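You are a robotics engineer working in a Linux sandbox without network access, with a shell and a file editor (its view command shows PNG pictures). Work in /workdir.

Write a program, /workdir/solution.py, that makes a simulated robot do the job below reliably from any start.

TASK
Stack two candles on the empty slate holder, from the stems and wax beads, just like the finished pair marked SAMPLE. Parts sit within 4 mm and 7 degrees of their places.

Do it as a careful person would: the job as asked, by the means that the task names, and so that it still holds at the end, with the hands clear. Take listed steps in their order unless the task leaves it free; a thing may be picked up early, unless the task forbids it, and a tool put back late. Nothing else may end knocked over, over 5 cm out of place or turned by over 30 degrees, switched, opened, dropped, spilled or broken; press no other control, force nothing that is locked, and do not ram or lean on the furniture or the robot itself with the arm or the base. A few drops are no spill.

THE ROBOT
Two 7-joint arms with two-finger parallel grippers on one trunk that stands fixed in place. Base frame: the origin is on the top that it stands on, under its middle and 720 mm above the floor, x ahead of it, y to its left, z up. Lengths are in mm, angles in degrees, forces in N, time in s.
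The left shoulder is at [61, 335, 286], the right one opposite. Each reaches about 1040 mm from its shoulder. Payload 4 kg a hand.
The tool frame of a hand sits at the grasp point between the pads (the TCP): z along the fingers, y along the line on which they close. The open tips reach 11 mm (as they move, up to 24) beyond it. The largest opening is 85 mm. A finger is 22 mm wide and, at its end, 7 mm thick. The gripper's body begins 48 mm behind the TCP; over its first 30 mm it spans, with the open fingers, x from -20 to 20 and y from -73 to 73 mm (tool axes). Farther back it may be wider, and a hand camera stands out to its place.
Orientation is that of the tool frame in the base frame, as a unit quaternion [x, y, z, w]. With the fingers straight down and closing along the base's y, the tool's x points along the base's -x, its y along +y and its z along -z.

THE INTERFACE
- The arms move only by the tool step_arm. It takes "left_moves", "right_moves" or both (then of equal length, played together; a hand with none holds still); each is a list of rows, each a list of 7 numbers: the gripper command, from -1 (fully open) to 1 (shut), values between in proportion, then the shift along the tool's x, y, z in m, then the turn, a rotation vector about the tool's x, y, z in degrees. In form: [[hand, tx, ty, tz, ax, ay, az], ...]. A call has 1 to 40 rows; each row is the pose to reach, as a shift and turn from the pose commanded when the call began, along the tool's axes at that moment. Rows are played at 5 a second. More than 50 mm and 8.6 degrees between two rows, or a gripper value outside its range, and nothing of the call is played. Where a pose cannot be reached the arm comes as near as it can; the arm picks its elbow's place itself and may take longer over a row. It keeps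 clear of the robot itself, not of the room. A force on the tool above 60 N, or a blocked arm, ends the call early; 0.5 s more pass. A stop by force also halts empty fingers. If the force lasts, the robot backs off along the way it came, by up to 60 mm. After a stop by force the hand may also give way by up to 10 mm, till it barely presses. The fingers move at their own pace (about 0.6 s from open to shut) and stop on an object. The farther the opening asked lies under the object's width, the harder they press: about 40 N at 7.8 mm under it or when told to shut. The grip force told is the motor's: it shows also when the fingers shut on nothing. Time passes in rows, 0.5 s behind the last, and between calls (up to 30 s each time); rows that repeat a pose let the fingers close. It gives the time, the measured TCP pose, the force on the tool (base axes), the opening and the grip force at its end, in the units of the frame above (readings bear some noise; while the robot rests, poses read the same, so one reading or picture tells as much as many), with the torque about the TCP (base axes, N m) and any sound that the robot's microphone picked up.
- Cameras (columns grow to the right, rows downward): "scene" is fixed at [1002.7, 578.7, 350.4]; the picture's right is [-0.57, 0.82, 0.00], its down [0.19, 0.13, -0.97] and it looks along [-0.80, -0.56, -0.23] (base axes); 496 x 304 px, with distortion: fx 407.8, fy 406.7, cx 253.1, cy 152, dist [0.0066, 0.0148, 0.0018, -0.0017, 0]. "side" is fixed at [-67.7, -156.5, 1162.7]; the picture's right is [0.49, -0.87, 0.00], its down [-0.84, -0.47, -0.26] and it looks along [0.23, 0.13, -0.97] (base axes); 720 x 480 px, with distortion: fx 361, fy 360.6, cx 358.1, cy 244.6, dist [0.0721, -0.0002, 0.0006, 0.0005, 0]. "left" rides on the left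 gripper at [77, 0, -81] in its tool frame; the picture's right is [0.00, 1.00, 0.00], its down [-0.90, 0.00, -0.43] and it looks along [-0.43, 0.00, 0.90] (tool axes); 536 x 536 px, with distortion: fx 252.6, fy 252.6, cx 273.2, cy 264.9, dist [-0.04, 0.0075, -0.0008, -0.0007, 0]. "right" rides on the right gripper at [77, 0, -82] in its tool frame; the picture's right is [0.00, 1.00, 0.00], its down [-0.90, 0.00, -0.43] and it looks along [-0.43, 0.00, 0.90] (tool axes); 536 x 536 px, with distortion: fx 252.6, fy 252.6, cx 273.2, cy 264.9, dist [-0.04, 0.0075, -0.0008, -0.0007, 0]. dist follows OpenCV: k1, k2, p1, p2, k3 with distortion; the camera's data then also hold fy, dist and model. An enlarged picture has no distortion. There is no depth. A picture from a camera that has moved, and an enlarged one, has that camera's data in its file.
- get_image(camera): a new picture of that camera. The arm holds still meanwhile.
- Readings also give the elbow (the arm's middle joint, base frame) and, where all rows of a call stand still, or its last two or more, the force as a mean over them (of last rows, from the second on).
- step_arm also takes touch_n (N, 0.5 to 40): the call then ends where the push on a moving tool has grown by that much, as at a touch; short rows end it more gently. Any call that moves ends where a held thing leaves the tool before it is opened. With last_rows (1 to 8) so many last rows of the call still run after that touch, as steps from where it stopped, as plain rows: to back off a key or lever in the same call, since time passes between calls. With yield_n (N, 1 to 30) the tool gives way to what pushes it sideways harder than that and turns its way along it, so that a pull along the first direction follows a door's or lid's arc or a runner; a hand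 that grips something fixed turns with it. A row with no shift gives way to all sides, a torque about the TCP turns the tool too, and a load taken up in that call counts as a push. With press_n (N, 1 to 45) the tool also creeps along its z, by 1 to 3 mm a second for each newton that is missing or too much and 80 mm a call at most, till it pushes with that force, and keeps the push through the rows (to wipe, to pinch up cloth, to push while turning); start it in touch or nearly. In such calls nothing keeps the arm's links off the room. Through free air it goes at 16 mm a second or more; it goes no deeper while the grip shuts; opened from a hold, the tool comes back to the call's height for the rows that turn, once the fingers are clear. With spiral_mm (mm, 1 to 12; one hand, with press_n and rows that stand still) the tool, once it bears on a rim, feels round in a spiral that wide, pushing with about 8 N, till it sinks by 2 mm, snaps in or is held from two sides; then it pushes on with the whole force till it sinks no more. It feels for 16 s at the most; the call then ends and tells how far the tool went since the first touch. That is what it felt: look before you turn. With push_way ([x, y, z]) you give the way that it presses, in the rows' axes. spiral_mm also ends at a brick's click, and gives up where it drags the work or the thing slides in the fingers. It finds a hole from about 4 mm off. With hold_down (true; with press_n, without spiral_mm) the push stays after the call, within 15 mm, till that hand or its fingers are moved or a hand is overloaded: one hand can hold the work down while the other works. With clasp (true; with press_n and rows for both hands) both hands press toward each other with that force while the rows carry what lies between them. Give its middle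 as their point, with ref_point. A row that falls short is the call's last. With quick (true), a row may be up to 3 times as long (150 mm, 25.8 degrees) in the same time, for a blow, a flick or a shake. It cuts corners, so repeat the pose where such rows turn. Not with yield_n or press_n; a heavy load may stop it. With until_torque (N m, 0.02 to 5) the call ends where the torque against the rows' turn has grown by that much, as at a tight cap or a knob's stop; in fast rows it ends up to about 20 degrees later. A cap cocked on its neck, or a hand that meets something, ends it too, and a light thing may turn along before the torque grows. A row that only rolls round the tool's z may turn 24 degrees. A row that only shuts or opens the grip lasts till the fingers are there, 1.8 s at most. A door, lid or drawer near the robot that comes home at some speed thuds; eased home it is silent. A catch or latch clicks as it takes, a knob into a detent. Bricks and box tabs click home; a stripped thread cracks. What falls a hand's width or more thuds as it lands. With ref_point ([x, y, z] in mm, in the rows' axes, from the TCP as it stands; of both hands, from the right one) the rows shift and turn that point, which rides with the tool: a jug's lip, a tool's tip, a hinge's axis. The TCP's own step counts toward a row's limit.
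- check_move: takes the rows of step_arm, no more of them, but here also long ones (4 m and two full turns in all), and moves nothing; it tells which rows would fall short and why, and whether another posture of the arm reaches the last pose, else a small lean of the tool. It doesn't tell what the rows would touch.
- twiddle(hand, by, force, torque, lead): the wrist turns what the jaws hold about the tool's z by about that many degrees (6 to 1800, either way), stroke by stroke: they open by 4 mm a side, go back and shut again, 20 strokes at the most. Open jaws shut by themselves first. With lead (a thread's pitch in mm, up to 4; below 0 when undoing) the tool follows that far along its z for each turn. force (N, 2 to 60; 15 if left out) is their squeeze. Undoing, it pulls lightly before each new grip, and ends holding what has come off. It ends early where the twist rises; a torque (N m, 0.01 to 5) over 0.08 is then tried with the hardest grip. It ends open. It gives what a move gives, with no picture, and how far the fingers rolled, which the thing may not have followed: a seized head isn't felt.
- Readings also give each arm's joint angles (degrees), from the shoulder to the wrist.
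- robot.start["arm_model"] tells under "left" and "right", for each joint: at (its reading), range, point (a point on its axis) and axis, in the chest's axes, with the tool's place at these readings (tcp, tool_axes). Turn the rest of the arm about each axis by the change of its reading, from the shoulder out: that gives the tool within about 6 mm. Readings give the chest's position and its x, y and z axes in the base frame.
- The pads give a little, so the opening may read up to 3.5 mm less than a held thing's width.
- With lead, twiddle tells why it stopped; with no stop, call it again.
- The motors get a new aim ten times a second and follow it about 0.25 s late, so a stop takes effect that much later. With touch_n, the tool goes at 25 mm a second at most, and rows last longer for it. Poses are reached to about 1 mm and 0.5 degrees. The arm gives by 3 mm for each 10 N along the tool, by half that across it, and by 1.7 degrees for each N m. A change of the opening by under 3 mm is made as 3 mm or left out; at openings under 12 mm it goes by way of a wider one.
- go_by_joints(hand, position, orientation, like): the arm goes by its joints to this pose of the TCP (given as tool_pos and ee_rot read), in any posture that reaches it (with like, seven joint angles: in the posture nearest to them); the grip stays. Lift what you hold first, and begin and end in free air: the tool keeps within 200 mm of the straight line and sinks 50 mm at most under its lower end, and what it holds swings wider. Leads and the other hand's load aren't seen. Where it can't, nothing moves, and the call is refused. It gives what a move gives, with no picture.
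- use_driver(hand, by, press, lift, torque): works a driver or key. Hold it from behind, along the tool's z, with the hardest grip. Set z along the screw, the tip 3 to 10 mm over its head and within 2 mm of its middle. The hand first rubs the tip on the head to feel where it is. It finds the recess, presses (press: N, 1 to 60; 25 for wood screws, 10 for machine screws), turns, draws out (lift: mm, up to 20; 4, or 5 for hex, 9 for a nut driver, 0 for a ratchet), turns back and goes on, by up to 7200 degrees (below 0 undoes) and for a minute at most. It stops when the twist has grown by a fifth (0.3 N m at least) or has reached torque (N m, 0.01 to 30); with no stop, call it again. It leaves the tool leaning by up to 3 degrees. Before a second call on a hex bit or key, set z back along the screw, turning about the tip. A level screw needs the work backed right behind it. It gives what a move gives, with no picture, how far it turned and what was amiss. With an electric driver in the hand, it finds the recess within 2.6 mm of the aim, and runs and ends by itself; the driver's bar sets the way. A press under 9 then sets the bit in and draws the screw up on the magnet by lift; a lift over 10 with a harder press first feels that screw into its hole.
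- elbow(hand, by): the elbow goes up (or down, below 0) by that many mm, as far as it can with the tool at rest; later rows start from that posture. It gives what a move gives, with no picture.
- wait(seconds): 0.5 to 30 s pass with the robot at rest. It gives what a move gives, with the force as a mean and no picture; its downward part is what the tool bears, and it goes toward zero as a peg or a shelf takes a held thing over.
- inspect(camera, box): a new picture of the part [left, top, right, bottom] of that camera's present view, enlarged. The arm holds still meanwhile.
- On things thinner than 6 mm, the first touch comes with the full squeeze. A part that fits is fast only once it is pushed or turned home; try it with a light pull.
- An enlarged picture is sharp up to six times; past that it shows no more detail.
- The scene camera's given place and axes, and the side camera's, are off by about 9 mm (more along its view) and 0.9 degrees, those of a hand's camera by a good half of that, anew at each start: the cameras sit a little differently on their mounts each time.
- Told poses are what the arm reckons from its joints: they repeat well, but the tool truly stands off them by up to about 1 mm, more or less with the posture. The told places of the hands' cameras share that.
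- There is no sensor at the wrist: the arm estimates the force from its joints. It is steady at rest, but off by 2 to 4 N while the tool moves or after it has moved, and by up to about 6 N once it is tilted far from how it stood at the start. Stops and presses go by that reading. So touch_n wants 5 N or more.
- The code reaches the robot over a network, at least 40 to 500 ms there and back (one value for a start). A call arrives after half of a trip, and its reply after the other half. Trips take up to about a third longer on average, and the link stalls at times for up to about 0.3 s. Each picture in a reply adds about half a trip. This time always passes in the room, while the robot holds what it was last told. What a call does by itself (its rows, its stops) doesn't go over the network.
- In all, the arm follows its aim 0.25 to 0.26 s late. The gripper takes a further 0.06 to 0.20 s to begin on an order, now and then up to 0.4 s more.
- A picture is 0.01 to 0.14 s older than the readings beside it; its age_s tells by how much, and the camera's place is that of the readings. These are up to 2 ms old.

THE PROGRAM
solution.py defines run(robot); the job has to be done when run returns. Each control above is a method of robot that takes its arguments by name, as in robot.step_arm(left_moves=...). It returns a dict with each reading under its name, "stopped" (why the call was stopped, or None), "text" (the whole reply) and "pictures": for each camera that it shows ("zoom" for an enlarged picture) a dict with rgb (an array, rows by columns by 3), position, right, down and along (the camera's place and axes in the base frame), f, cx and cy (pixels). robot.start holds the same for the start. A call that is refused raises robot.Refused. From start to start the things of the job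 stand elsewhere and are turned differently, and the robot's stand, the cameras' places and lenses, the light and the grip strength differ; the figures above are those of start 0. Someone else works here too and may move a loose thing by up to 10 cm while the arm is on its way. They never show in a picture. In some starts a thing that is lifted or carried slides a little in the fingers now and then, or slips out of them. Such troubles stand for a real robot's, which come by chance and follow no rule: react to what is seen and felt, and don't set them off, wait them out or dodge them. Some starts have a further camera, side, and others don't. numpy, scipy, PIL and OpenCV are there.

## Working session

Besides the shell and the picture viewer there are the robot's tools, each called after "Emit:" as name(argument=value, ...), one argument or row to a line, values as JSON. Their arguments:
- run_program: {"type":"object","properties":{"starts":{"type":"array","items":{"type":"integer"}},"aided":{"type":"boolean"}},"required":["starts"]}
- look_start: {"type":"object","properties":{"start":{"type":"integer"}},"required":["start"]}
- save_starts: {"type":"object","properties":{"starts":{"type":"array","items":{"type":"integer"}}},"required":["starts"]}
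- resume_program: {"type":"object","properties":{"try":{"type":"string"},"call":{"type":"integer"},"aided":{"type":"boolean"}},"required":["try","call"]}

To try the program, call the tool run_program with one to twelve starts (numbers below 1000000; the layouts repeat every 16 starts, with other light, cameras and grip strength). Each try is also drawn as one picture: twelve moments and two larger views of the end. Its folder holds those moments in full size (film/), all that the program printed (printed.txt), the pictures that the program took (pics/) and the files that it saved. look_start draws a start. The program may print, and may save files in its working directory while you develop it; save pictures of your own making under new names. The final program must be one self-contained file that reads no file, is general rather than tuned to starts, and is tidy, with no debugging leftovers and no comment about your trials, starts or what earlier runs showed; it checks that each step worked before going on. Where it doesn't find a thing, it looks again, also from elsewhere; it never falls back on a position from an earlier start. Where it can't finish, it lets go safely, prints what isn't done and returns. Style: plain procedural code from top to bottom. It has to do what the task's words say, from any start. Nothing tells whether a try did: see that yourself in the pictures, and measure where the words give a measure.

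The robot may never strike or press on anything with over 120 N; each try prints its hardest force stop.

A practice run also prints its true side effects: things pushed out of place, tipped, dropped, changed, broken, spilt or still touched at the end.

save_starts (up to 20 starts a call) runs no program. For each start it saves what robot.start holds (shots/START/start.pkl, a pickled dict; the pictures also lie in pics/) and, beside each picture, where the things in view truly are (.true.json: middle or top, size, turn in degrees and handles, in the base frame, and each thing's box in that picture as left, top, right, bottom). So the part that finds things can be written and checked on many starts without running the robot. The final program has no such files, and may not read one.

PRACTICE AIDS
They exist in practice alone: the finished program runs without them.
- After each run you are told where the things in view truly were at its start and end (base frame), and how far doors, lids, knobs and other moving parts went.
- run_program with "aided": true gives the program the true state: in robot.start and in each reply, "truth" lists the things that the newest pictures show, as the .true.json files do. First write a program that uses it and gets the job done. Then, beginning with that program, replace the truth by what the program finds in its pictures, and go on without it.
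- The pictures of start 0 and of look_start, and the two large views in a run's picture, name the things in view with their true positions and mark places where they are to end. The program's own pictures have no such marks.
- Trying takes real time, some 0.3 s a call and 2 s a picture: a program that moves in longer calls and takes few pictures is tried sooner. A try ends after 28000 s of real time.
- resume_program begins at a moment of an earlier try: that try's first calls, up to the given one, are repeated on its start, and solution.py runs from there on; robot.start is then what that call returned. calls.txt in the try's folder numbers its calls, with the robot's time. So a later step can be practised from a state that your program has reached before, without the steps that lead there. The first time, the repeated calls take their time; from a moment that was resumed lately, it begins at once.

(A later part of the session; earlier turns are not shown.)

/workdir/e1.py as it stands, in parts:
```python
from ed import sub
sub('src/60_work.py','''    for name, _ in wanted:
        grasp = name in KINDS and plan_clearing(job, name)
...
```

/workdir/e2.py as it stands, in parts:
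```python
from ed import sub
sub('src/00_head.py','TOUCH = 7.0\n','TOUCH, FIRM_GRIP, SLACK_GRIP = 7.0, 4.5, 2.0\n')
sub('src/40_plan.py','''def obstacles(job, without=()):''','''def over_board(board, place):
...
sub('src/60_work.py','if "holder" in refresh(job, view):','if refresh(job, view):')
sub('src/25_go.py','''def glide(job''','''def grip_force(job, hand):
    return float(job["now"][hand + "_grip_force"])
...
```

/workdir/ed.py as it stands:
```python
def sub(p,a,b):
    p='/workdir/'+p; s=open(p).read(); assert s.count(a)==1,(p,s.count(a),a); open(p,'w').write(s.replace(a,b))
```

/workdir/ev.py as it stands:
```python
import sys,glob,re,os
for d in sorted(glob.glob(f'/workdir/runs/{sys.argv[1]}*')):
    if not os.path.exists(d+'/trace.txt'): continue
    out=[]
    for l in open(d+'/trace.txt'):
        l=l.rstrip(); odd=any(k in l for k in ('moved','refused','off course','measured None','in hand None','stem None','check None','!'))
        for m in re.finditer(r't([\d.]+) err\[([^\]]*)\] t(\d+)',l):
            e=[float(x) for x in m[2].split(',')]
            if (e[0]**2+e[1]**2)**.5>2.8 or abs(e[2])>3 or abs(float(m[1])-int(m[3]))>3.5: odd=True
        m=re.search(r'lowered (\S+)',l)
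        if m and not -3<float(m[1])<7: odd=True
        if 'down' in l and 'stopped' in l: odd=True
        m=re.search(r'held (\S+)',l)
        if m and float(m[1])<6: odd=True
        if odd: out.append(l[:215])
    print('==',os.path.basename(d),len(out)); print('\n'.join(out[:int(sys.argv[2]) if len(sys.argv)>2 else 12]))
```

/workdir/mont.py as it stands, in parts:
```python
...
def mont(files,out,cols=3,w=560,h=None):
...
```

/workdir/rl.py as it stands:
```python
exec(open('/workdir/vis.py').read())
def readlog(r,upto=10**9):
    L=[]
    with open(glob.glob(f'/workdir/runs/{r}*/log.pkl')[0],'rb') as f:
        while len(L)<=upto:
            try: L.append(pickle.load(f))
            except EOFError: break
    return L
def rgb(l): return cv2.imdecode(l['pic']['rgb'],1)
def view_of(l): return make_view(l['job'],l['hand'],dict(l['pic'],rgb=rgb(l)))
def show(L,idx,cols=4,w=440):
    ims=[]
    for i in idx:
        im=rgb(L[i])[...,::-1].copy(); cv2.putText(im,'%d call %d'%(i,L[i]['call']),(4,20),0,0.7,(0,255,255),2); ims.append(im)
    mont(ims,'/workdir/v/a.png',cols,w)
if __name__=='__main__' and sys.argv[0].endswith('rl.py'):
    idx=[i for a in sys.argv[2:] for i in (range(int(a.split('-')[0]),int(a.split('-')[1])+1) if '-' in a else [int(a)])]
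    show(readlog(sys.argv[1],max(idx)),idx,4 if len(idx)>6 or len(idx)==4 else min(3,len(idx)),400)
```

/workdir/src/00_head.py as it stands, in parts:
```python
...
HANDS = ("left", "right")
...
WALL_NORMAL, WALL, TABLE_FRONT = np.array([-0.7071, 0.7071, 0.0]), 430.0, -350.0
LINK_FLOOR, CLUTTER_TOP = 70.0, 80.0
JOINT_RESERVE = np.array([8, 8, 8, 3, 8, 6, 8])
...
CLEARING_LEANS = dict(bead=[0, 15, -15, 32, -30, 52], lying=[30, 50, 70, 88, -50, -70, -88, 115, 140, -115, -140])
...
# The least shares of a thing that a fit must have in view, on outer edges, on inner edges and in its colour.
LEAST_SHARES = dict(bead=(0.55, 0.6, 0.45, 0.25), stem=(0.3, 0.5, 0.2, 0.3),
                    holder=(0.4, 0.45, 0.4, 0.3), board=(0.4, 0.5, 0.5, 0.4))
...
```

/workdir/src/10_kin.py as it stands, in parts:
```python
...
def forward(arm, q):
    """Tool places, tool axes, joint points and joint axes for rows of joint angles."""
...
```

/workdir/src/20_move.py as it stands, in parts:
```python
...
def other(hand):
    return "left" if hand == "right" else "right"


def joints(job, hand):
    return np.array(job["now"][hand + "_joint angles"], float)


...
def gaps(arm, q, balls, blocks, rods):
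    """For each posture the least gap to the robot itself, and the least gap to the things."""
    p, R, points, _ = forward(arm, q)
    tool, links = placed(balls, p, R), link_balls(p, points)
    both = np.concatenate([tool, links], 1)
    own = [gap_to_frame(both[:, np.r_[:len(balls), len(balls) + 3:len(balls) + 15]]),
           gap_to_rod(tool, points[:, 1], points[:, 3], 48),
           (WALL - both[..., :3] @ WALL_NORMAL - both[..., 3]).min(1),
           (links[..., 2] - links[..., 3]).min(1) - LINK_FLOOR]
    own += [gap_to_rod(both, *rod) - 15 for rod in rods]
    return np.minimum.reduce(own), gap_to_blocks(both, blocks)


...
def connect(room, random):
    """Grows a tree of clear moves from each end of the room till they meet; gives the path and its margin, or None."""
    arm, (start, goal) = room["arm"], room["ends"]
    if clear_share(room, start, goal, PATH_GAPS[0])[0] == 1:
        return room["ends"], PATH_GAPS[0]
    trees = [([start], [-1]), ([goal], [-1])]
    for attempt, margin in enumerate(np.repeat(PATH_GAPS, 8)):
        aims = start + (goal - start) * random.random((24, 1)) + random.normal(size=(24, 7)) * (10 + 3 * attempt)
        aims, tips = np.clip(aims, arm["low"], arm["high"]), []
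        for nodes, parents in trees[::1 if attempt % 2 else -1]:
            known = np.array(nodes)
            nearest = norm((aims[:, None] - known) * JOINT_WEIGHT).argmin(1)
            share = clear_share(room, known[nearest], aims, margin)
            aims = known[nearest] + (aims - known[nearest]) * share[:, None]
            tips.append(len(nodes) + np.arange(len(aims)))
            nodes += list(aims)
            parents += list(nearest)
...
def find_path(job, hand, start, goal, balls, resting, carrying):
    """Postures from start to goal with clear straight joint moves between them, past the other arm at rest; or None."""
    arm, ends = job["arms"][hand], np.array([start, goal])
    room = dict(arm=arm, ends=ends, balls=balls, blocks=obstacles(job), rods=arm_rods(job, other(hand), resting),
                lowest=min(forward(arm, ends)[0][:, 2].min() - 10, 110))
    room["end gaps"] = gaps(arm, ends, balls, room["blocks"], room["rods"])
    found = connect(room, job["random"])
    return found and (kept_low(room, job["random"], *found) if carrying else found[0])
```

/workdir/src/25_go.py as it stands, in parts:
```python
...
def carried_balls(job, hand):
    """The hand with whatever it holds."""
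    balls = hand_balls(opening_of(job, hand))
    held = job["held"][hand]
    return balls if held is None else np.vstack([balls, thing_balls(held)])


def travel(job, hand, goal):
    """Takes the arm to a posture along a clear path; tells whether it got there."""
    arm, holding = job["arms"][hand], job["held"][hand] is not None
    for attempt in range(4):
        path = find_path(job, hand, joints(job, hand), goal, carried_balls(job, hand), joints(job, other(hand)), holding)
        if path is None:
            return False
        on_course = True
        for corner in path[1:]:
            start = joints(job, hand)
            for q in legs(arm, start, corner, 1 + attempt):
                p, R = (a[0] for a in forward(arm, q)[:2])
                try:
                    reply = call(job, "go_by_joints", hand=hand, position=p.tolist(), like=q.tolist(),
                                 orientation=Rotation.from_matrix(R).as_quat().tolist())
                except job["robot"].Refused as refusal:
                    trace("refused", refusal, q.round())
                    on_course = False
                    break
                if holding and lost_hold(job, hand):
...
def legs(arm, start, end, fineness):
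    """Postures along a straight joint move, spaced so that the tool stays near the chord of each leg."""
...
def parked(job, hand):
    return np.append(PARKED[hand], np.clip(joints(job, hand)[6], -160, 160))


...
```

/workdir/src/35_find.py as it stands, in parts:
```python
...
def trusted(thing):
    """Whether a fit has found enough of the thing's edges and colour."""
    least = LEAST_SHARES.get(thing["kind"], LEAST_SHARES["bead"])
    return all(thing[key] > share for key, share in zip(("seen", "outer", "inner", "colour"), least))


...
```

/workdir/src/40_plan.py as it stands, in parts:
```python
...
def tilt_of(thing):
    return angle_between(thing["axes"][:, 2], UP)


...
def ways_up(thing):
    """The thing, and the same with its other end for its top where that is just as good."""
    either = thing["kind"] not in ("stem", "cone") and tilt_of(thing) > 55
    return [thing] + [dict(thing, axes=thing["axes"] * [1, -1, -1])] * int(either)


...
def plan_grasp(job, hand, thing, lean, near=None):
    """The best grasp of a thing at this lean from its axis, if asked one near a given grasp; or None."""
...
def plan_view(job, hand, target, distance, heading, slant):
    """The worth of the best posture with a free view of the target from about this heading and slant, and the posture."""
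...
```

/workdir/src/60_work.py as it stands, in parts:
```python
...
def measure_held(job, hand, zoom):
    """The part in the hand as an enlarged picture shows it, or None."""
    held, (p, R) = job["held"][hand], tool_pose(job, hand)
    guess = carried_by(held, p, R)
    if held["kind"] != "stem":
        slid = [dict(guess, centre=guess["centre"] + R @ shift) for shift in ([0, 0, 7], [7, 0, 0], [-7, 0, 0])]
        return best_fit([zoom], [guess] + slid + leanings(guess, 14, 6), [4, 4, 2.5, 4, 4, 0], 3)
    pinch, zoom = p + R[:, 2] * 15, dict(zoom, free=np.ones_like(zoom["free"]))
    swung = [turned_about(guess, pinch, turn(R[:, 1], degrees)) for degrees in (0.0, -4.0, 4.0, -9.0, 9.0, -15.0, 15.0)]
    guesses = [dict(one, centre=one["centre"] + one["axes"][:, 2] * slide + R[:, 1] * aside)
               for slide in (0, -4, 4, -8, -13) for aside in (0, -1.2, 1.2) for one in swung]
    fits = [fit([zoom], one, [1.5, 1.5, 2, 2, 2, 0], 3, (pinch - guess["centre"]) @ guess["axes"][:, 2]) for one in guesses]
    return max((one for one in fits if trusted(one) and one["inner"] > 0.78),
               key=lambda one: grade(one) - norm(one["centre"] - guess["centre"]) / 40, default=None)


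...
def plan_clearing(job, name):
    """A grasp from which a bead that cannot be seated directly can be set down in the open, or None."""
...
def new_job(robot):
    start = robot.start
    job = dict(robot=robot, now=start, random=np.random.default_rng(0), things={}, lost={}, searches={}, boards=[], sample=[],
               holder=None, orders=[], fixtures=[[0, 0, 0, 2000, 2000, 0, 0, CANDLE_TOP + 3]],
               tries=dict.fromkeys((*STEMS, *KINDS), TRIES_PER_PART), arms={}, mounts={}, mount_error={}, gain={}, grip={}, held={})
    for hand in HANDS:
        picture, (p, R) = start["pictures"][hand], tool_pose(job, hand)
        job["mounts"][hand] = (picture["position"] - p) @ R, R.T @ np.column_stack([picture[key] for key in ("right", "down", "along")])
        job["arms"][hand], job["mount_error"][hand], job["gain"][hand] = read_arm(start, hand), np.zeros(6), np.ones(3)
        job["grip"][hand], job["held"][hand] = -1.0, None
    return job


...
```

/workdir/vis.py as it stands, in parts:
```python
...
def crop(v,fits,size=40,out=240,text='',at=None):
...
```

```bash
cd /workdir && sed -i "s/re.search(r'held (\\\\S+)',l)/re.search(r'held ([\\\\d.]+)',l)/" ev.py && python ev.py 027 60 | cut -c1-200 | grep -v "dropped on purpose" | tail -n +25; python rl.py 027_start10 13 14 15 56 58 60 62 36
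```

```text
== 027_start12 28
[53|13|185] ! lost first stem [-145.5, -215.7, 184.3] None
[83|20|241] ! examined <[-227.5, -330.0, 10.0] t90.0 err[-0.5, 4.0, -1.0] t90 > <[-226.4, -334.6, 10.8] t89.8 err[0.6, -0.6, -0.2] t90 0.99/0.95/0.85/0.98>
[123|31|325] second stem right 20 room 1.00 measured <[260.9, 109.6, 78.7] t0.1 err[2.9, -1.4, -0.3] t0 1.00/0.88/0.38/0.97>
[151|36|385] ! lost blue [191.1, -12.1, 179.1] None
[176|43|466] ! examined <[252.5, 30.0, 15.0] t0.0 err[1.5, -1.0, 1.0] t0 > <[251.3, 30.0, 14.1] t0.2 err[0.3, -1.0, 0.1] t0 1.00/0.97/0.89/1.00>
[187|46|485] blue has moved
[307|68|752] ! lost red [-152.3, -226.8, 139.8] None
[336|75|809] ! examined <[-175.0, -350.0, 15.0] t0.0 err[-2.0, 3.0, -4.0] t0 > <[-172.9, -353.3, 19.1] t0.3 err[0.1, -0.3, 0.1] t0 1.00/0.84/0.93/0.98>
[401|87|955] ! lost orange [234.1, -64.5, 171.6] None
[421|94|1009] ! examined <[202.5, -12.5, 15.0] t0.0 err[0.5, 2.5, -2.0] t0 > <[202.1, -15.2, 17.0] t0.1 err[0.1, -0.2, 0.0] t0 0.97/0.96/0.88/0.84>
[429|96|1028] brown right -15 room 1.00 measured None
[436|98|1043]    down [-0.1, 0.8, 14.0] stopped in row 8 (right hand): the force on the tool changed by as much as was asked; the commanded pose now l
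[443|100|1054]    down [0.8, 0.6, 9.4] stopped in row 8 (right hand): the force on the tool changed by as much as was asked; the commanded pose now l
[492|112|1149] ! lost teal [-208.7, -230.8, 199.9] None
[520|119|1200] ! examined <[-242.5, -255.0, 15.0] t0.0 err[0.5, 0.0, 1.0] t0 > <[-242.7, -254.9, 14.0] t0.1 err[0.3, 0.1, 0.0] t0 1.00/1.00/0.96/1.00>
[571|131|1320] ! examined <[192.5, -62.5, 15.0] t0.0 err[-0.5, -1.5, -4.0] t0 > <[193.5, -61.8, 19.1] t0.4 err[0.5, -0.8, 0.1] t0 1.00/0.63/0.95/0.84>
[588|133|1353] ! lost brown [116.7, -78.0, 199.9] None
[604|140|1392] ! examined <[137.5, -87.5, 15.0] t0.0 err[2.5, 2.5, -1.0] t112 > <[136.9, -89.3, 15.5] t113.2 err[1.9, 0.7, -0.5] t112 1.00/0.78/0.55/0.96>
[620|142|1434] ! set down brown [132.4, -214.3, 22.0] [-0.1, 0.7, 0.1]
[643|149|1482] ! examined <[155.0, -205.0, 15.0] t0.0 err[-3.0, 0.0, 2.0] t0 > <[158.1, -204.8, 13.1] t0.2 err[0.1, 0.2, 0.1] t0 1.00/0.87/0.88/0.83>
[651|151|1496] ! lost brown [158.9, -198.9, 98.8] stopped in row 10 (right hand): the held thing left the tool; the commanded pose is now the measured one
[667|158|1522] ! examined <[155.0, -202.5, 15.0] t0.0 err[-2.0, -0.5, 2.0] t0 > <[157.2, -202.3, 13.1] t0.2 err[0.2, -0.3, 0.1] t0 1.00/0.86/0.88/0.83>
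== 027_start14 22
[51|13|185] ! lost first stem [-11.1, -118.5, 180.1] stopped (right hand): the held thing left the tool; the commanded pose is now the measured one
[70|20|230] ! examined <[45.0, -425.0, 10.0] t90.0 err[225.0, -355.0, 5.0] t90 >
[87|27|270] ! examined <[-172.5, -67.5, 10.0] t90.0 err[7.5, 2.5, 5.0] t90 > <[-178.8, -70.4, 5.3] t89.7 err[1.2, -0.4, 0.3] t90 0.94/0.98/0.98/1.00>
[150|37|429] ! lost first stem [116.7, -76.5, 247.9] stopped (right hand): the held thing left the tool; the commanded pose is now the measured one
[177|46|492] ! examined <[122.5, -137.5, 10.0] t90.0 err[6.5, 5.5, -11.0] t90 > <[116.0, -142.5, 19.7] t90.1 err[0.0, 0.5, -1.3] t90 0.99/0.98/0.84/1.00>
[326|77|844] ! lost green [73.7, -95.8, 228.0] None
[345|85|895] ! examined <[65.0, 7.5, 15.0] t0.0 err[2.0, -2.5, -1.0] t90 > <[62.6, 10.5, 16.5] t90.0 err[-0.4, 0.5, 0.5] t90 1.00/0.91/0.83/0.99>
[348|85|907] off course None [76.0, -25.0, 26.0, 124.0, -52.0, 111.0, 167.0] [87.0, -27.8, 30.8, 124.0, -51.3, 105.2, 162.2]
[400|97|1014] ! lost white [123.3, -115.9, 199.6] None
[417|104|1060] ! examined <[157.5, -110.0, 15.0] t0.0 err[-1.5, -1.0, 3.0] t13 > <[158.2, -109.0, 11.9] t12.8 err[-0.8, -0.0, -0.1] t13 1.00/0.96/0.97/0.97>
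[425|106|1077] ! lost white [160.1, -108.7, 102.4] stopped in row 10 (right hand): the held thing left the tool; the commanded pose is now the measured one
[442|113|1122] ! examined <[155.0, -107.5, 15.0] t0.0 err[-2.0, -1.5, 2.0] t14 > <[156.7, -105.8, 12.4] t13.6 err[-0.3, 0.2, -0.6] t14 1.00/0.95/0.96/0.98>
[446|115|1128] white right 32 room 1.00 measured <[158.4, -104.5, 8.7] t15.0 err[1.4, 1.5, -4.3] t14 1.00/0.83/0.75/1.00>
[475|120|1191] ! lost teal [-232.6, -405.3, 191.7] None
[505|126|1250] refused it found no way there; nothing moved [57.0, 26.0, -95.0, 56.0, 54.0, 46.0, -40.0]
[513|128|1259] ! examined <[-370.0, -445.0, 15.0] t0.0 err[-2.0, 0.0, -3.0] t122 > <[-367.6, -444.1, 18.0] t58.3 err[0.4, 0.9, -0.0] t122 1.00/0.98/0.95/1.00>
[532|130|1300] teal right 55 room 0.92 measured <[-367.2, -445.6, 17.6] t58.2 err[0.8, -0.6, -0.4] t122 1.00/0.98/0.93/1.00>
[538|130|1320] ! lost teal [-47.7, -130.8, 198.1] stopped (right hand): the held thing left the tool; the commanded pose is now the measured one
[563|137|1373] ! examined <[-87.5, -115.0, 15.0] t0.0 err[-0.5, -1.0, 1.0] t0 > <[-86.3, -114.1, 14.0] t0.1 err[0.7, -0.1, 0.0] t0 1.00/1.00/0.95/1.00>
== 027_start15 32
[44|13|164] first stem right 20 room 1.00 measured None
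[71|20|218] ! examined <[-167.5, -302.5, 10.0] t90.0 err[12.5, 1.5, -69.0] t0 >
[94|23|274] ! lost first stem [-144.3, -329.3, 226.8] None
[119|30|335] ! examined <[-102.5, -352.5, 10.0] t90.0 err[-1.5, 2.5, -1.0] t90 > <[-100.8, -354.6, 11.0] t90.0 err[0.2, 0.4, -0.0] t90 0.97/0.98/0.86/1.00>
[144|38|380]    in hand None socket [88.1, -137.6, 34.0] False drop 0.0
[146|40|380]    in hand None socket [88.1, -137.6, 34.0] False drop 0.0
[165|43|423] ! lost second stem [296.9, 43.2, 207.7] None
[186|50|471] ! examined <[270.0, 115.0, 10.0] t90.0 err[8.0, 3.0, -1.0] t90 > <[262.3, 111.1, 11.0] t90.0 err[0.3, -0.9, 0.0] t90 0.94/0.97/0.81/1.00>
[238|63|590] blue left 32 room 1.00 measured None
[258|70|640] ! examined <[427.5, -7.5, 15.0] t0.0 err[-0.5, -0.5, 7.0] t0 > <[428.7, -8.0, 8.0] t0.1 err[0.7, -1.0, 0.0] t0 1.00/0.99/0.82/1.00>
[270|72|667] ! lost blue [338.5, 63.2, 110.6] None
[290|79|718] ! examined <[385.0, 22.5, 15.0] t0.0 err[-2.0, 0.5, 7.0] t0 > <[387.2, 21.0, 8.0] t0.1 err[0.2, -1.0, 0.0] t0 1.00/1.00/0.84/1.00>
[322|86|800] ! lost pink [-228.8, -183.9, 173.2] None
[358|93|882] ! examined <[-255.0, -232.5, 15.0] t0.0 > <[-255.2, -233.5, 14.0] t0.1 1.00/1.00/0.95/0.95>
[372|97|911]    in hand <[138.0, -155.1, 189.5] t0.3 err[0.0, 0.9, -0.5] t180 0.67/1.00/1.00/0.98> socket [87.2, -137.3, 34.0] True drop 0.0
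[377|98|926]    check <[87.3, -137.9, 64.1] t0.3 err[0.3, 0.1, 0.1] t180 1.00/0.97/0.57/0.54>
[393|100|959] ! lost yellow [77.6, -145.5, 267.6] None
[415|107|1010] ! examined <[62.5, -232.5, 15.0] t0.0 err[-0.5, 1.5, 5.0] t180 > <[62.9, -233.5, 10.0] t0.2 err[-0.1, 0.5, 0.0] t180 1.00/0.96/0.88/1.00>
[425|109|1033] yellow left 42 room 0.27 measured <[62.1, -234.5, 10.5] t0.5 err[-0.9, -0.5, 0.5] t180 1.00/1.00/0.95/0.97>
[433|111|1047]    in hand <[34.7, -150.6, 185.4] t1.3 err[0.7, -0.6, -1.6] t179 0.72/1.00/0.99/1.00> socket [87.4, -137.9, 34.0] True drop 0.0
[438|112|1061]    check <[86.7, -136.8, 88.2] t1.1 err[0.7, 0.2, 0.2] t180 1.00/0.94/0.75/0.91>
[453|114|1098] ! lost green [226.5, -85.0, 252.7] None
[480|121|1182] ! examined <[232.5, -22.5, 15.0] t0.0 err[-1.5, -0.5, 4.0] t0 > <[234.0, -21.7, 11.0] t0.2 err[0.0, 0.3, 0.0] t0 1.00/0.97/0.81/0.99>
[537|133|1312] ! lost purple [-79.4, -205.2, 242.9] None
[570|140|1384] ! examined <[-87.5, -215.0, 15.0] t0.0 err[-0.5, 2.0, -1.0] t0 > <[-87.4, -216.7, 16.1] t0.4 err[-0.4, 0.3, 0.1] t0 1.00/0.94/0.93/1.00>
```

View /workdir/v/a.png

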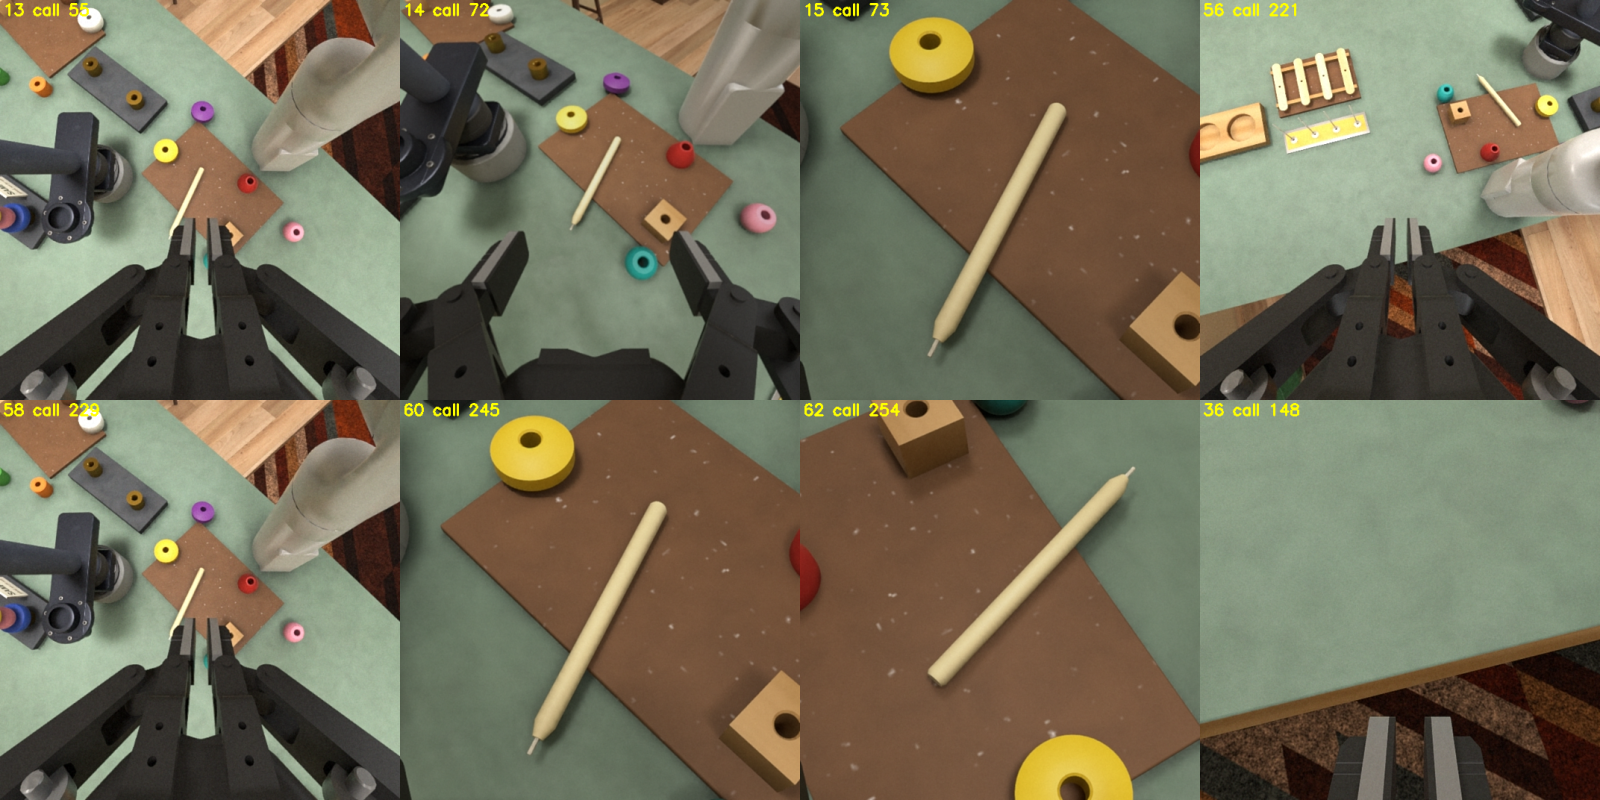

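```bash
cd /workdir && cat > t15.py <<'E'
exec(open('rl.py').read().split("if __name__")[0])
L=readlog('027_start10',40); job=L[15]['job']
arm=job['arms']['left']; q=np.array([57.6, -18.9, -10.9, 32.0, 23.9, 37.1, 145.5]); p,R,pts,_=forward(arm,q); print('blocked at',p,pts[0,3],pts[0,5],p@WALL_NORMAL)
for i in (13,15):
  job=L[i]['job']; print(i,joints(job,'left'),joints(job,'right'))
  for heading in (0,120,240):
    for hand in HANDS:
        w,q=plan_view(job,hand,np.array([-40,-160,10.]),260,heading,28)
        path=None if w<=-9 else find_path(job,hand,joints(job,hand),q,carried_balls(job,hand),parked(job,other(hand)),False)
        back=find_path(job,hand,joints(job,hand),parked(job,hand),carried_balls(job,hand),joints(job,other(hand)),False)
        print(heading,hand,round(w,2),q,None if path is None else len(path),'park',None if back is None else len(back))
L=readlog('027_start15',42)
show(L,[11,12,13,20,21,22,34,37],4,400)
E
python t15.py; sed -n 54,74p runs/027_start10/calls.txt | tr '\n' ';'; sed -n 1,20p runs/027_start15/trace.txt | cut -c1-200
```

```text
blocked at [[ 137.49  188.73 1192.99]] [ -8.91 449.18 683.43] [ -4.9  372.   988.23] [36.23]
13 [-39.5   5.    6.1 100.   -0.5  75.1 152.7] [103.9  39.7 -82.4 109.7  30.8 100.7 159.7]
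0 left 0.08 [ 138.07   63.63   16.55   52.37   21.16   95.08 -130.38] 3 park 2
0 right -0.06 [138.06  64.96 -72.37 114.69  47.19 104.34 147.7 ] 4 park 3
120 left -0.07 [ 52.8   51.44 -19.23  84.14 -29.58  69.08 128.79] 2 park 2
120 right -0.06 [ 15.26  34.54 -26.49 134.02 -18.82  52.49 154.2 ] 4 park 5
240 left 0.06 [ 46.03  44.54 -21.57 102.44 -39.2   53.44 130.8 ] 2 park 2
240 right 0.22 [ 43.45  39.71 -23.58 116.14 -12.49  66.1  151.87] 4 park 3
15 [ 138.1   63.8   16.8   52.2   21.    95.2 -130.2] [-48.2   5.2   1.8  99.9   0.   75.2 159.9]
0 left 0.31 [ 138.07   63.63   16.55   52.37   21.16   95.08 -130.38] 2 park None
0 right -0.07 [-161.79   64.22   71.63  102.46  -21.96   85.09 -115.53] 2 park 2
120 left -0.06 [ 63.62  49.45   0.02  84.67 -42.27  75.82 138.45] None park None
120 right -0.03 [ 15.26  34.54 -26.49 134.02 -18.82  52.49 154.2 ] 2 park 2
240 left 0.04 [ 60.08  42.04   0.03 103.03 -52.17  62.96 141.61] None park None
240 right 0.2 [ 43.45  39.71 -23.58 116.14 -12.49  66.1  151.87] 2 park 2
54 185.3 s go_by_joints;55 185.5 s get_image;56 190.1 s go_by_joints;57 192.4 s go_by_joints;58 195.3 s go_by_joints;59 198.6 s go_by_joints;60 203.7 s go_by_joints;61 207.9 s go_by_joints;62 210.6 s go_by_joints;63 212.8 s go_by_joints;64 214.3 s go_by_joints;65 215.9 s go_by_joints;66 217.5 s go_by_joints;67 219.2 s go_by_joints;68 221.7 s go_by_joints;69 224.2 s go_by_joints;70 225.8 s go_by_joints;71 227.5 s go_by_joints;72 227.8 s get_image;73 228.1 s inspect;74 237.3 s go_by_joints;[44|13|164] first stem right 20 room 1.00 measured None
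[71|20|218] ! examined <[-167.5, -302.5, 10.0] t90.0 err[12.5, 1.5, -69.0] t0 >
[86|23|257] first stem right 20 room 1.00 measured <[-180.2, -303.0, 79.2] t0.1 err[-0.2, 1.0, 0.2] t0 1.00/0.85/0.58/1.00>
[88|23|262]    down [-0.5, 0.5, 0.3] None
[90|23|267]    held 9.6 force 7.7 asked 7.3
[93|23|272] ! dropped on purpose first stem [-134.1, -312.7, 204.0]
[94|23|274] ! lost first stem [-144.3, -329.3, 226.8] None
[119|30|335] ! examined <[-102.5, -352.5, 10.0] t90.0 err[-1.5, 2.5, -1.0] t90 > <[-100.8, -354.6, 11.0] t90.0 err[0.2, 0.4, -0.0] t90 0.97/0.98/0.86/1.00>
[128|32|354] first stem right 55 room 0.78 measured <[-101.6, -355.0, 11.0] t90.1 err[-0.6, -0.0, 0.0] t90 1.00/0.96/0.94/1.00>
[130|32|359]    down [-0.0, -0.4, 0.4] None
[132|32|364]    held 10.0 force 8.3 asked 7.3
[137|34|371]    in hand <[108.7, -146.5, 128.9] t0.9 err[0.7, 0.5, -1.1] t1 1.00/0.54/0.92/0.90> socket [87.8, -137.3, 34.0] False drop 0.0
[144|38|380]    in hand None socket [88.1, -137.6, 34.0] False drop 0.0
[146|40|380]    in hand None socket [88.1, -137.6, 34.0] False drop 0.0
[148|40|391]    lowered -1.3 None
[151|41|395]    check <[87.9, -138.0, 89.0] t1.0 err[-0.1, 1.0, -0.0] t0 1.00/0.86/0.86/0.98>
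[157|43|405] second stem right 20 room 1.00 measured <[309.0, 215.2, 79.5] t0.2 err[1.0, 0.2, 0.5] t0 1.00/0.87/0.38/0.96>
[159|43|410]    down [0.4, -0.0, -0.7] None
[161|43|414]    held 10.0 force 12.6 asked 7.3
[164|43|419] ! dropped on purpose second stem [303.5, 106.0, 199.1]
```

View /workdir/v/a.png

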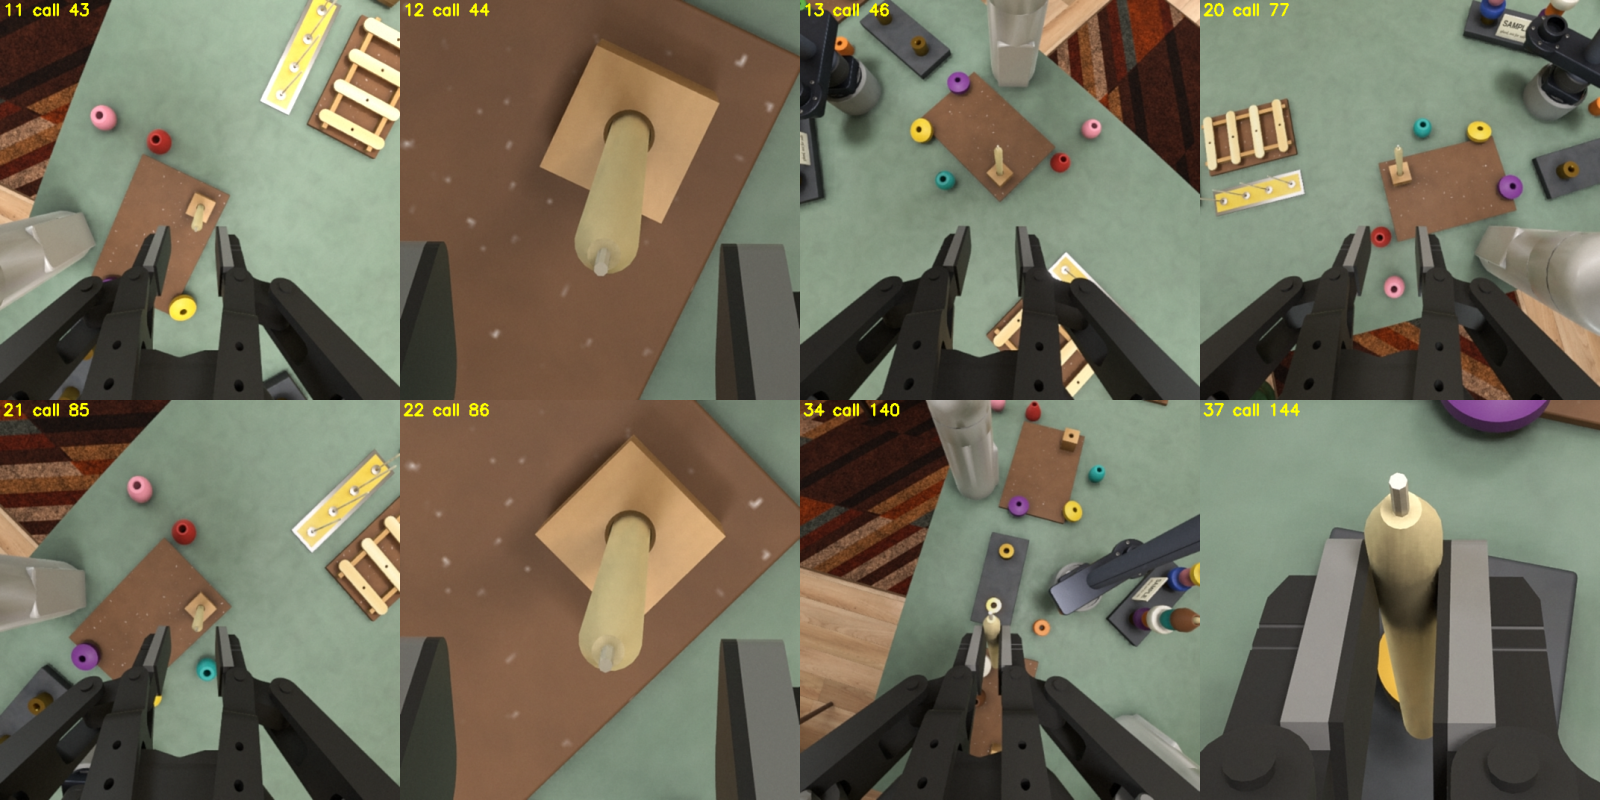

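```bash
cd /workdir && cat > t16.py <<'E'
exec(open('rl.py').read().split("if __name__")[0])
s=lambda f:'%s t%.1f %s'%(np.round(f['centre'],1),tilt_of(f),'/'.join('%.2f'%f[k] for k in ('seen','outer','inner','colour')))
L=readlog('027_start15',42)
v,z=view_of(L[11]),view_of(L[12]); th=L[12]['job']['things']['first stem']
f=fit([v,z],th,[6,6,0.5,1.5,1.5,0],4,-73); print(s(th),'->',s(f)); ims=[crop(z,th,50,500),crop(z,f,50,500)]
_fit=fit; F=[]
def fit(*a,**kw):
    f=_fit(*a,**kw); F.append(f); return f
z=view_of(L[37]); measure_held(L[37]['job'],'right',z)
F.sort(key=grade,reverse=True)
for f in F[:3]: print(s(f))
ims.append(crop(z,F[0],40,500)); mont(ims,'v/a.png',3,500)
E
python t16.py; grep -h "stem <" runs/018*/trace.txt runs/027*/trace.txt | grep -o "stem <[^>]*>" | grep -o "[0-9.]*/[0-9./]*" | python -c "
import sys,numpy as np
A=np.array([[float(x) for x in l.split('/')] for l in sys.stdin]); print(len(A)); print(np.percentile(A,[0,2,10,50],axis=0))"; grep -h "stem .* [12]. room.*measured <" runs/018*/trace.txt runs/02*/trace.txt | grep -o "[0-9.]*/[0-9./]*" | python -c "
import sys,numpy as np
A=np.array([[float(x) for x in l.split('/')] for l in sys.stdin]); print(len(A)); print(np.percentile(A,[0,2,10,50],axis=0))"
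```

```text
[-179.3 -303.6   78.5] t0.8 0.94/0.93/0.93/1.00 -> [-179.9 -302.6   78.9] t0.3 1.00/0.92/0.19/1.00
[  98.5 -122.7  131.6] t3.9 1.00/0.88/0.59/1.00
[  98.5 -122.7  131.6] t3.9 1.00/0.89/0.56/1.00
[  98.4 -123.1  129.2] t3.4 1.00/0.80/0.62/1.00
93
[[0.72   0.53   0.27   0.92  ]
 [0.7652 0.6652 0.3036 0.93  ]
 [1.     0.77   0.356  0.97  ]
 [1.     0.88   0.54   1.    ]]
36
[[1.    0.56  0.35  0.71 ]
 [1.    0.63  0.35  0.871]
 [1.    0.725 0.38  0.985]
 [1.    0.83  0.85  1.   ]]
```

View /workdir/v/a.png

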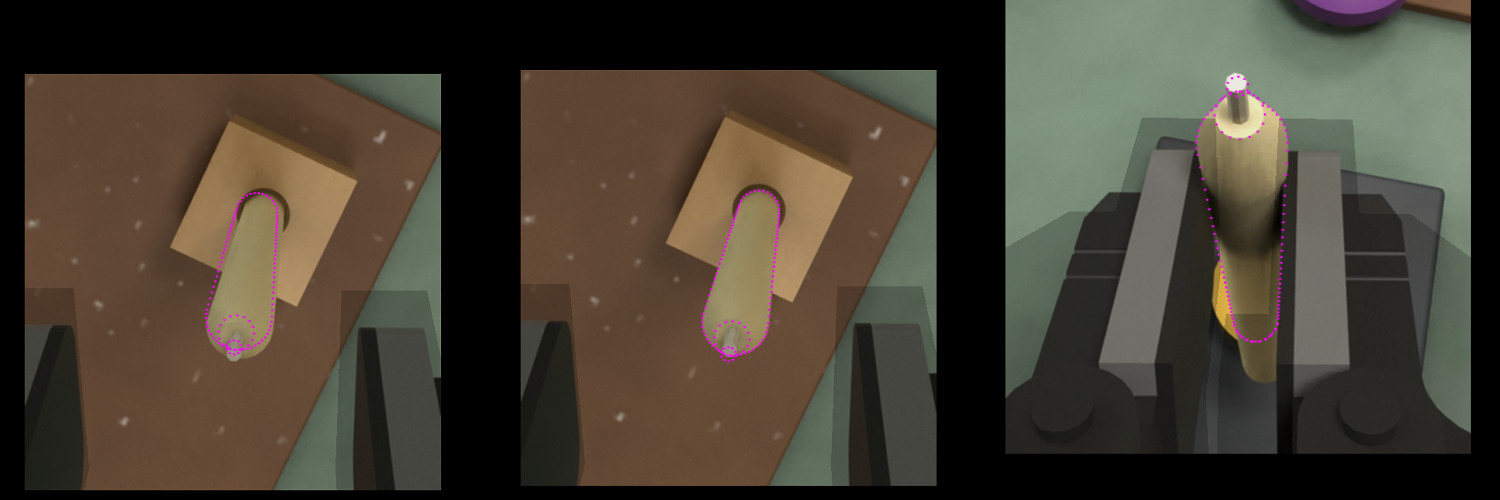

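```bash
cd /workdir && python - <<'E'
from ed import sub
sub('src/00_head.py','stem=(0.3, 0.5, 0.2, 0.3)','stem=(0.3, 0.5, 0.05, 0.3)')
sub('src/60_work.py','if trusted(one) and one["inner"] > 0.78)','if one["inner"] > 0.78 and min(one["outer"], one["colour"]) > 0.35)')
sub('src/00_head.py','LINK_FLOOR, CLUTTER_TOP = 70.0, 80.0','LINK_FLOOR, CEILING, CLUTTER_TOP = 70.0, 920.0, 80.0')
sub('src/20_move.py','''           (links[..., 2] - links[..., 3]).min(1) - LINK_FLOOR]''','''           (links[..., 2] - links[..., 3]).min(1) - LINK_FLOOR, CEILING - (both[..., 2] + both[..., 3]).max(1)]''')
sub('src/20_move.py','''        aims, tips = np.clip(aims, arm["low"], arm["high"]), []''','''        aims, tips = np.vstack([np.clip(aims, arm["low"], arm["high"]), *room["trail"]]), []''')
sub('src/20_move.py','''                lowest=min(forward(arm, ends)[0][:, 2].min() - 10, 110))''','''                lowest=min(forward(arm, ends)[0][:, 2].min() - 10, 110), trail=job["trail"][hand][-12:])''')
sub('src/25_go.py','''            start = joints(job, hand)
            for q in legs(''','''            start = joints(job, hand)
            job["trail"][hand].append(start)
            for q in legs(''')
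sub('src/60_work.py','''gain={}, grip={}, held={})''','''gain={}, grip={}, held={}, trail={})''')
sub('src/60_work.py','''job["grip"][hand], job["held"][hand] = -1.0, None''','''job["grip"][hand], job["held"][hand], job["trail"][hand] = -1.0, None, []''')
E
cat > t17.py <<'E'
exec(open('rl.py').read().split("if __name__")[0])
L=readlog('027_start10',16); j13,j15=L[13]['job'],L[15]['job']
for seed in range(6):
    job=dict(j15,random=np.random.default_rng(seed),trail=dict(left=[],right=[])); hand='left'; b=carried_balls(job,hand); rest=joints(job,'right')
    t0=time.process_time(); there=find_path(job,hand,parked(job,hand),joints(job,hand),b,rest,False)
    plain=find_path(job,hand,joints(job,hand),parked(job,hand),b,rest,False)
    if there is not None: job['trail'][hand]=[q+job['random'].normal(size=7)*1.5 for q in there[:-1]]
    back=find_path(job,hand,joints(job,hand),parked(job,hand),b,rest,False)
    print([None if p is None else len(p) for p in (there,plain,back)],'%.1f'%(time.process_time()-t0))
    if there is not None and seed<2: print(there.round(), forward(job['arms'][hand],there)[0].round())
L=readlog('027_start14',90); job=dict(L[88]['job'],trail=dict(left=[],right=[])); g=job['things']['green']; print(g['centre'],g['axes'][:,2])
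print(plan_clearing(job,'green'))
for own in (3,0,-4):
    def quality(o,t): return np.minimum(np.minimum((o-own)/20,(t-2)/9),1)
    G=[(lean,hand,round(x['room'],2)) for lean in CLEARING_LEANS['lying'] for hand in HANDS for one in ways_up(g) for x in [plan_grasp(job,hand,one,lean)] if x]; print(own,G)
show(L,[79,80,82,84],4,400)
E
python t17.py
```

```text
[None, None, 3] 2.6
[4, None, 4] 1.9
[[ -45.    5.    0.  100.    0.   75. -130.]
 [  93.   -5.  -53.  121.  -26.   82. -151.]
 [ 146.   48.   -7.   58.   35.   69. -122.]
 [ 138.   64.   17.   52.   21.   95. -130.]] [[ 302.  570.  314.]
 [-149.  357.  285.]
 [-434. -128.  214.]
 [-156. -161.  128.]]
[None, 5, None] 2.6
[None, None, 4] 2.4
[None, 4, None] 2.3
[None, None, 3] 2.3
[62.58 10.53 16.52] [-0.86  0.51  0.  ]
None
3 []
0 []
-4 []
```

View /workdir/v/a.png

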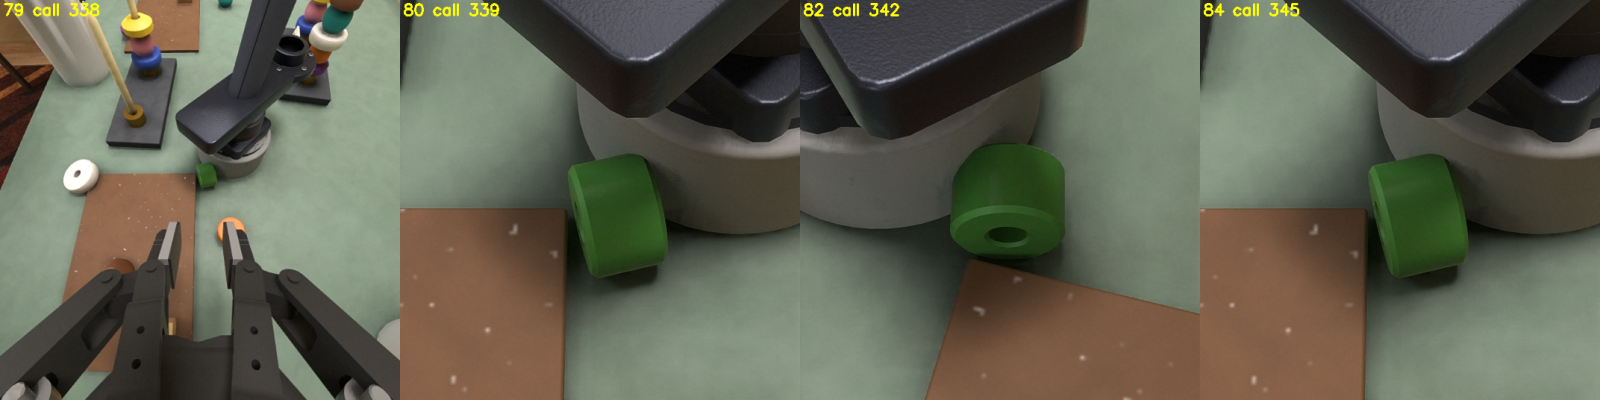

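```bash
cd /workdir && ls && wc -l src/* && cat build.sh
```

```text
__pycache__
aided.py
build.sh
collect.py
common.py
dev.py
devhooks.py
drophook.py
e1.py
e2.py
ed.py
ev.py
feas.py
good_v1.py
good_v2.py
held.pkl
mkheld.py
mont.py
pics
rl.py
runs
shots
slabrows.npy
solution.py
src
start0
surveys.py
t1.py
t10.py
t11.py
t12.py
t13.py
t14.py
t15.py
t16.py
t17.py
t2.py
t3.py
t4.py
t5.py
t6.py
t7.py
t8.py
t9.py
v
vis.py
   87 src/00_head.py
  169 src/10_kin.py
  138 src/20_move.py
  108 src/25_go.py
  225 src/30_see.py
  187 src/35_find.py
   56 src/36_sample.py
  246 src/40_plan.py
  103 src/50_survey.py
  438 src/60_work.py
 1757 total
#!/bin/bash
cd /workdir; cat src/*.py devhooks.py "$@" > solution.py; python -c "import ast;ast.parse(open('solution.py').read())"; wc -l solution.py
```

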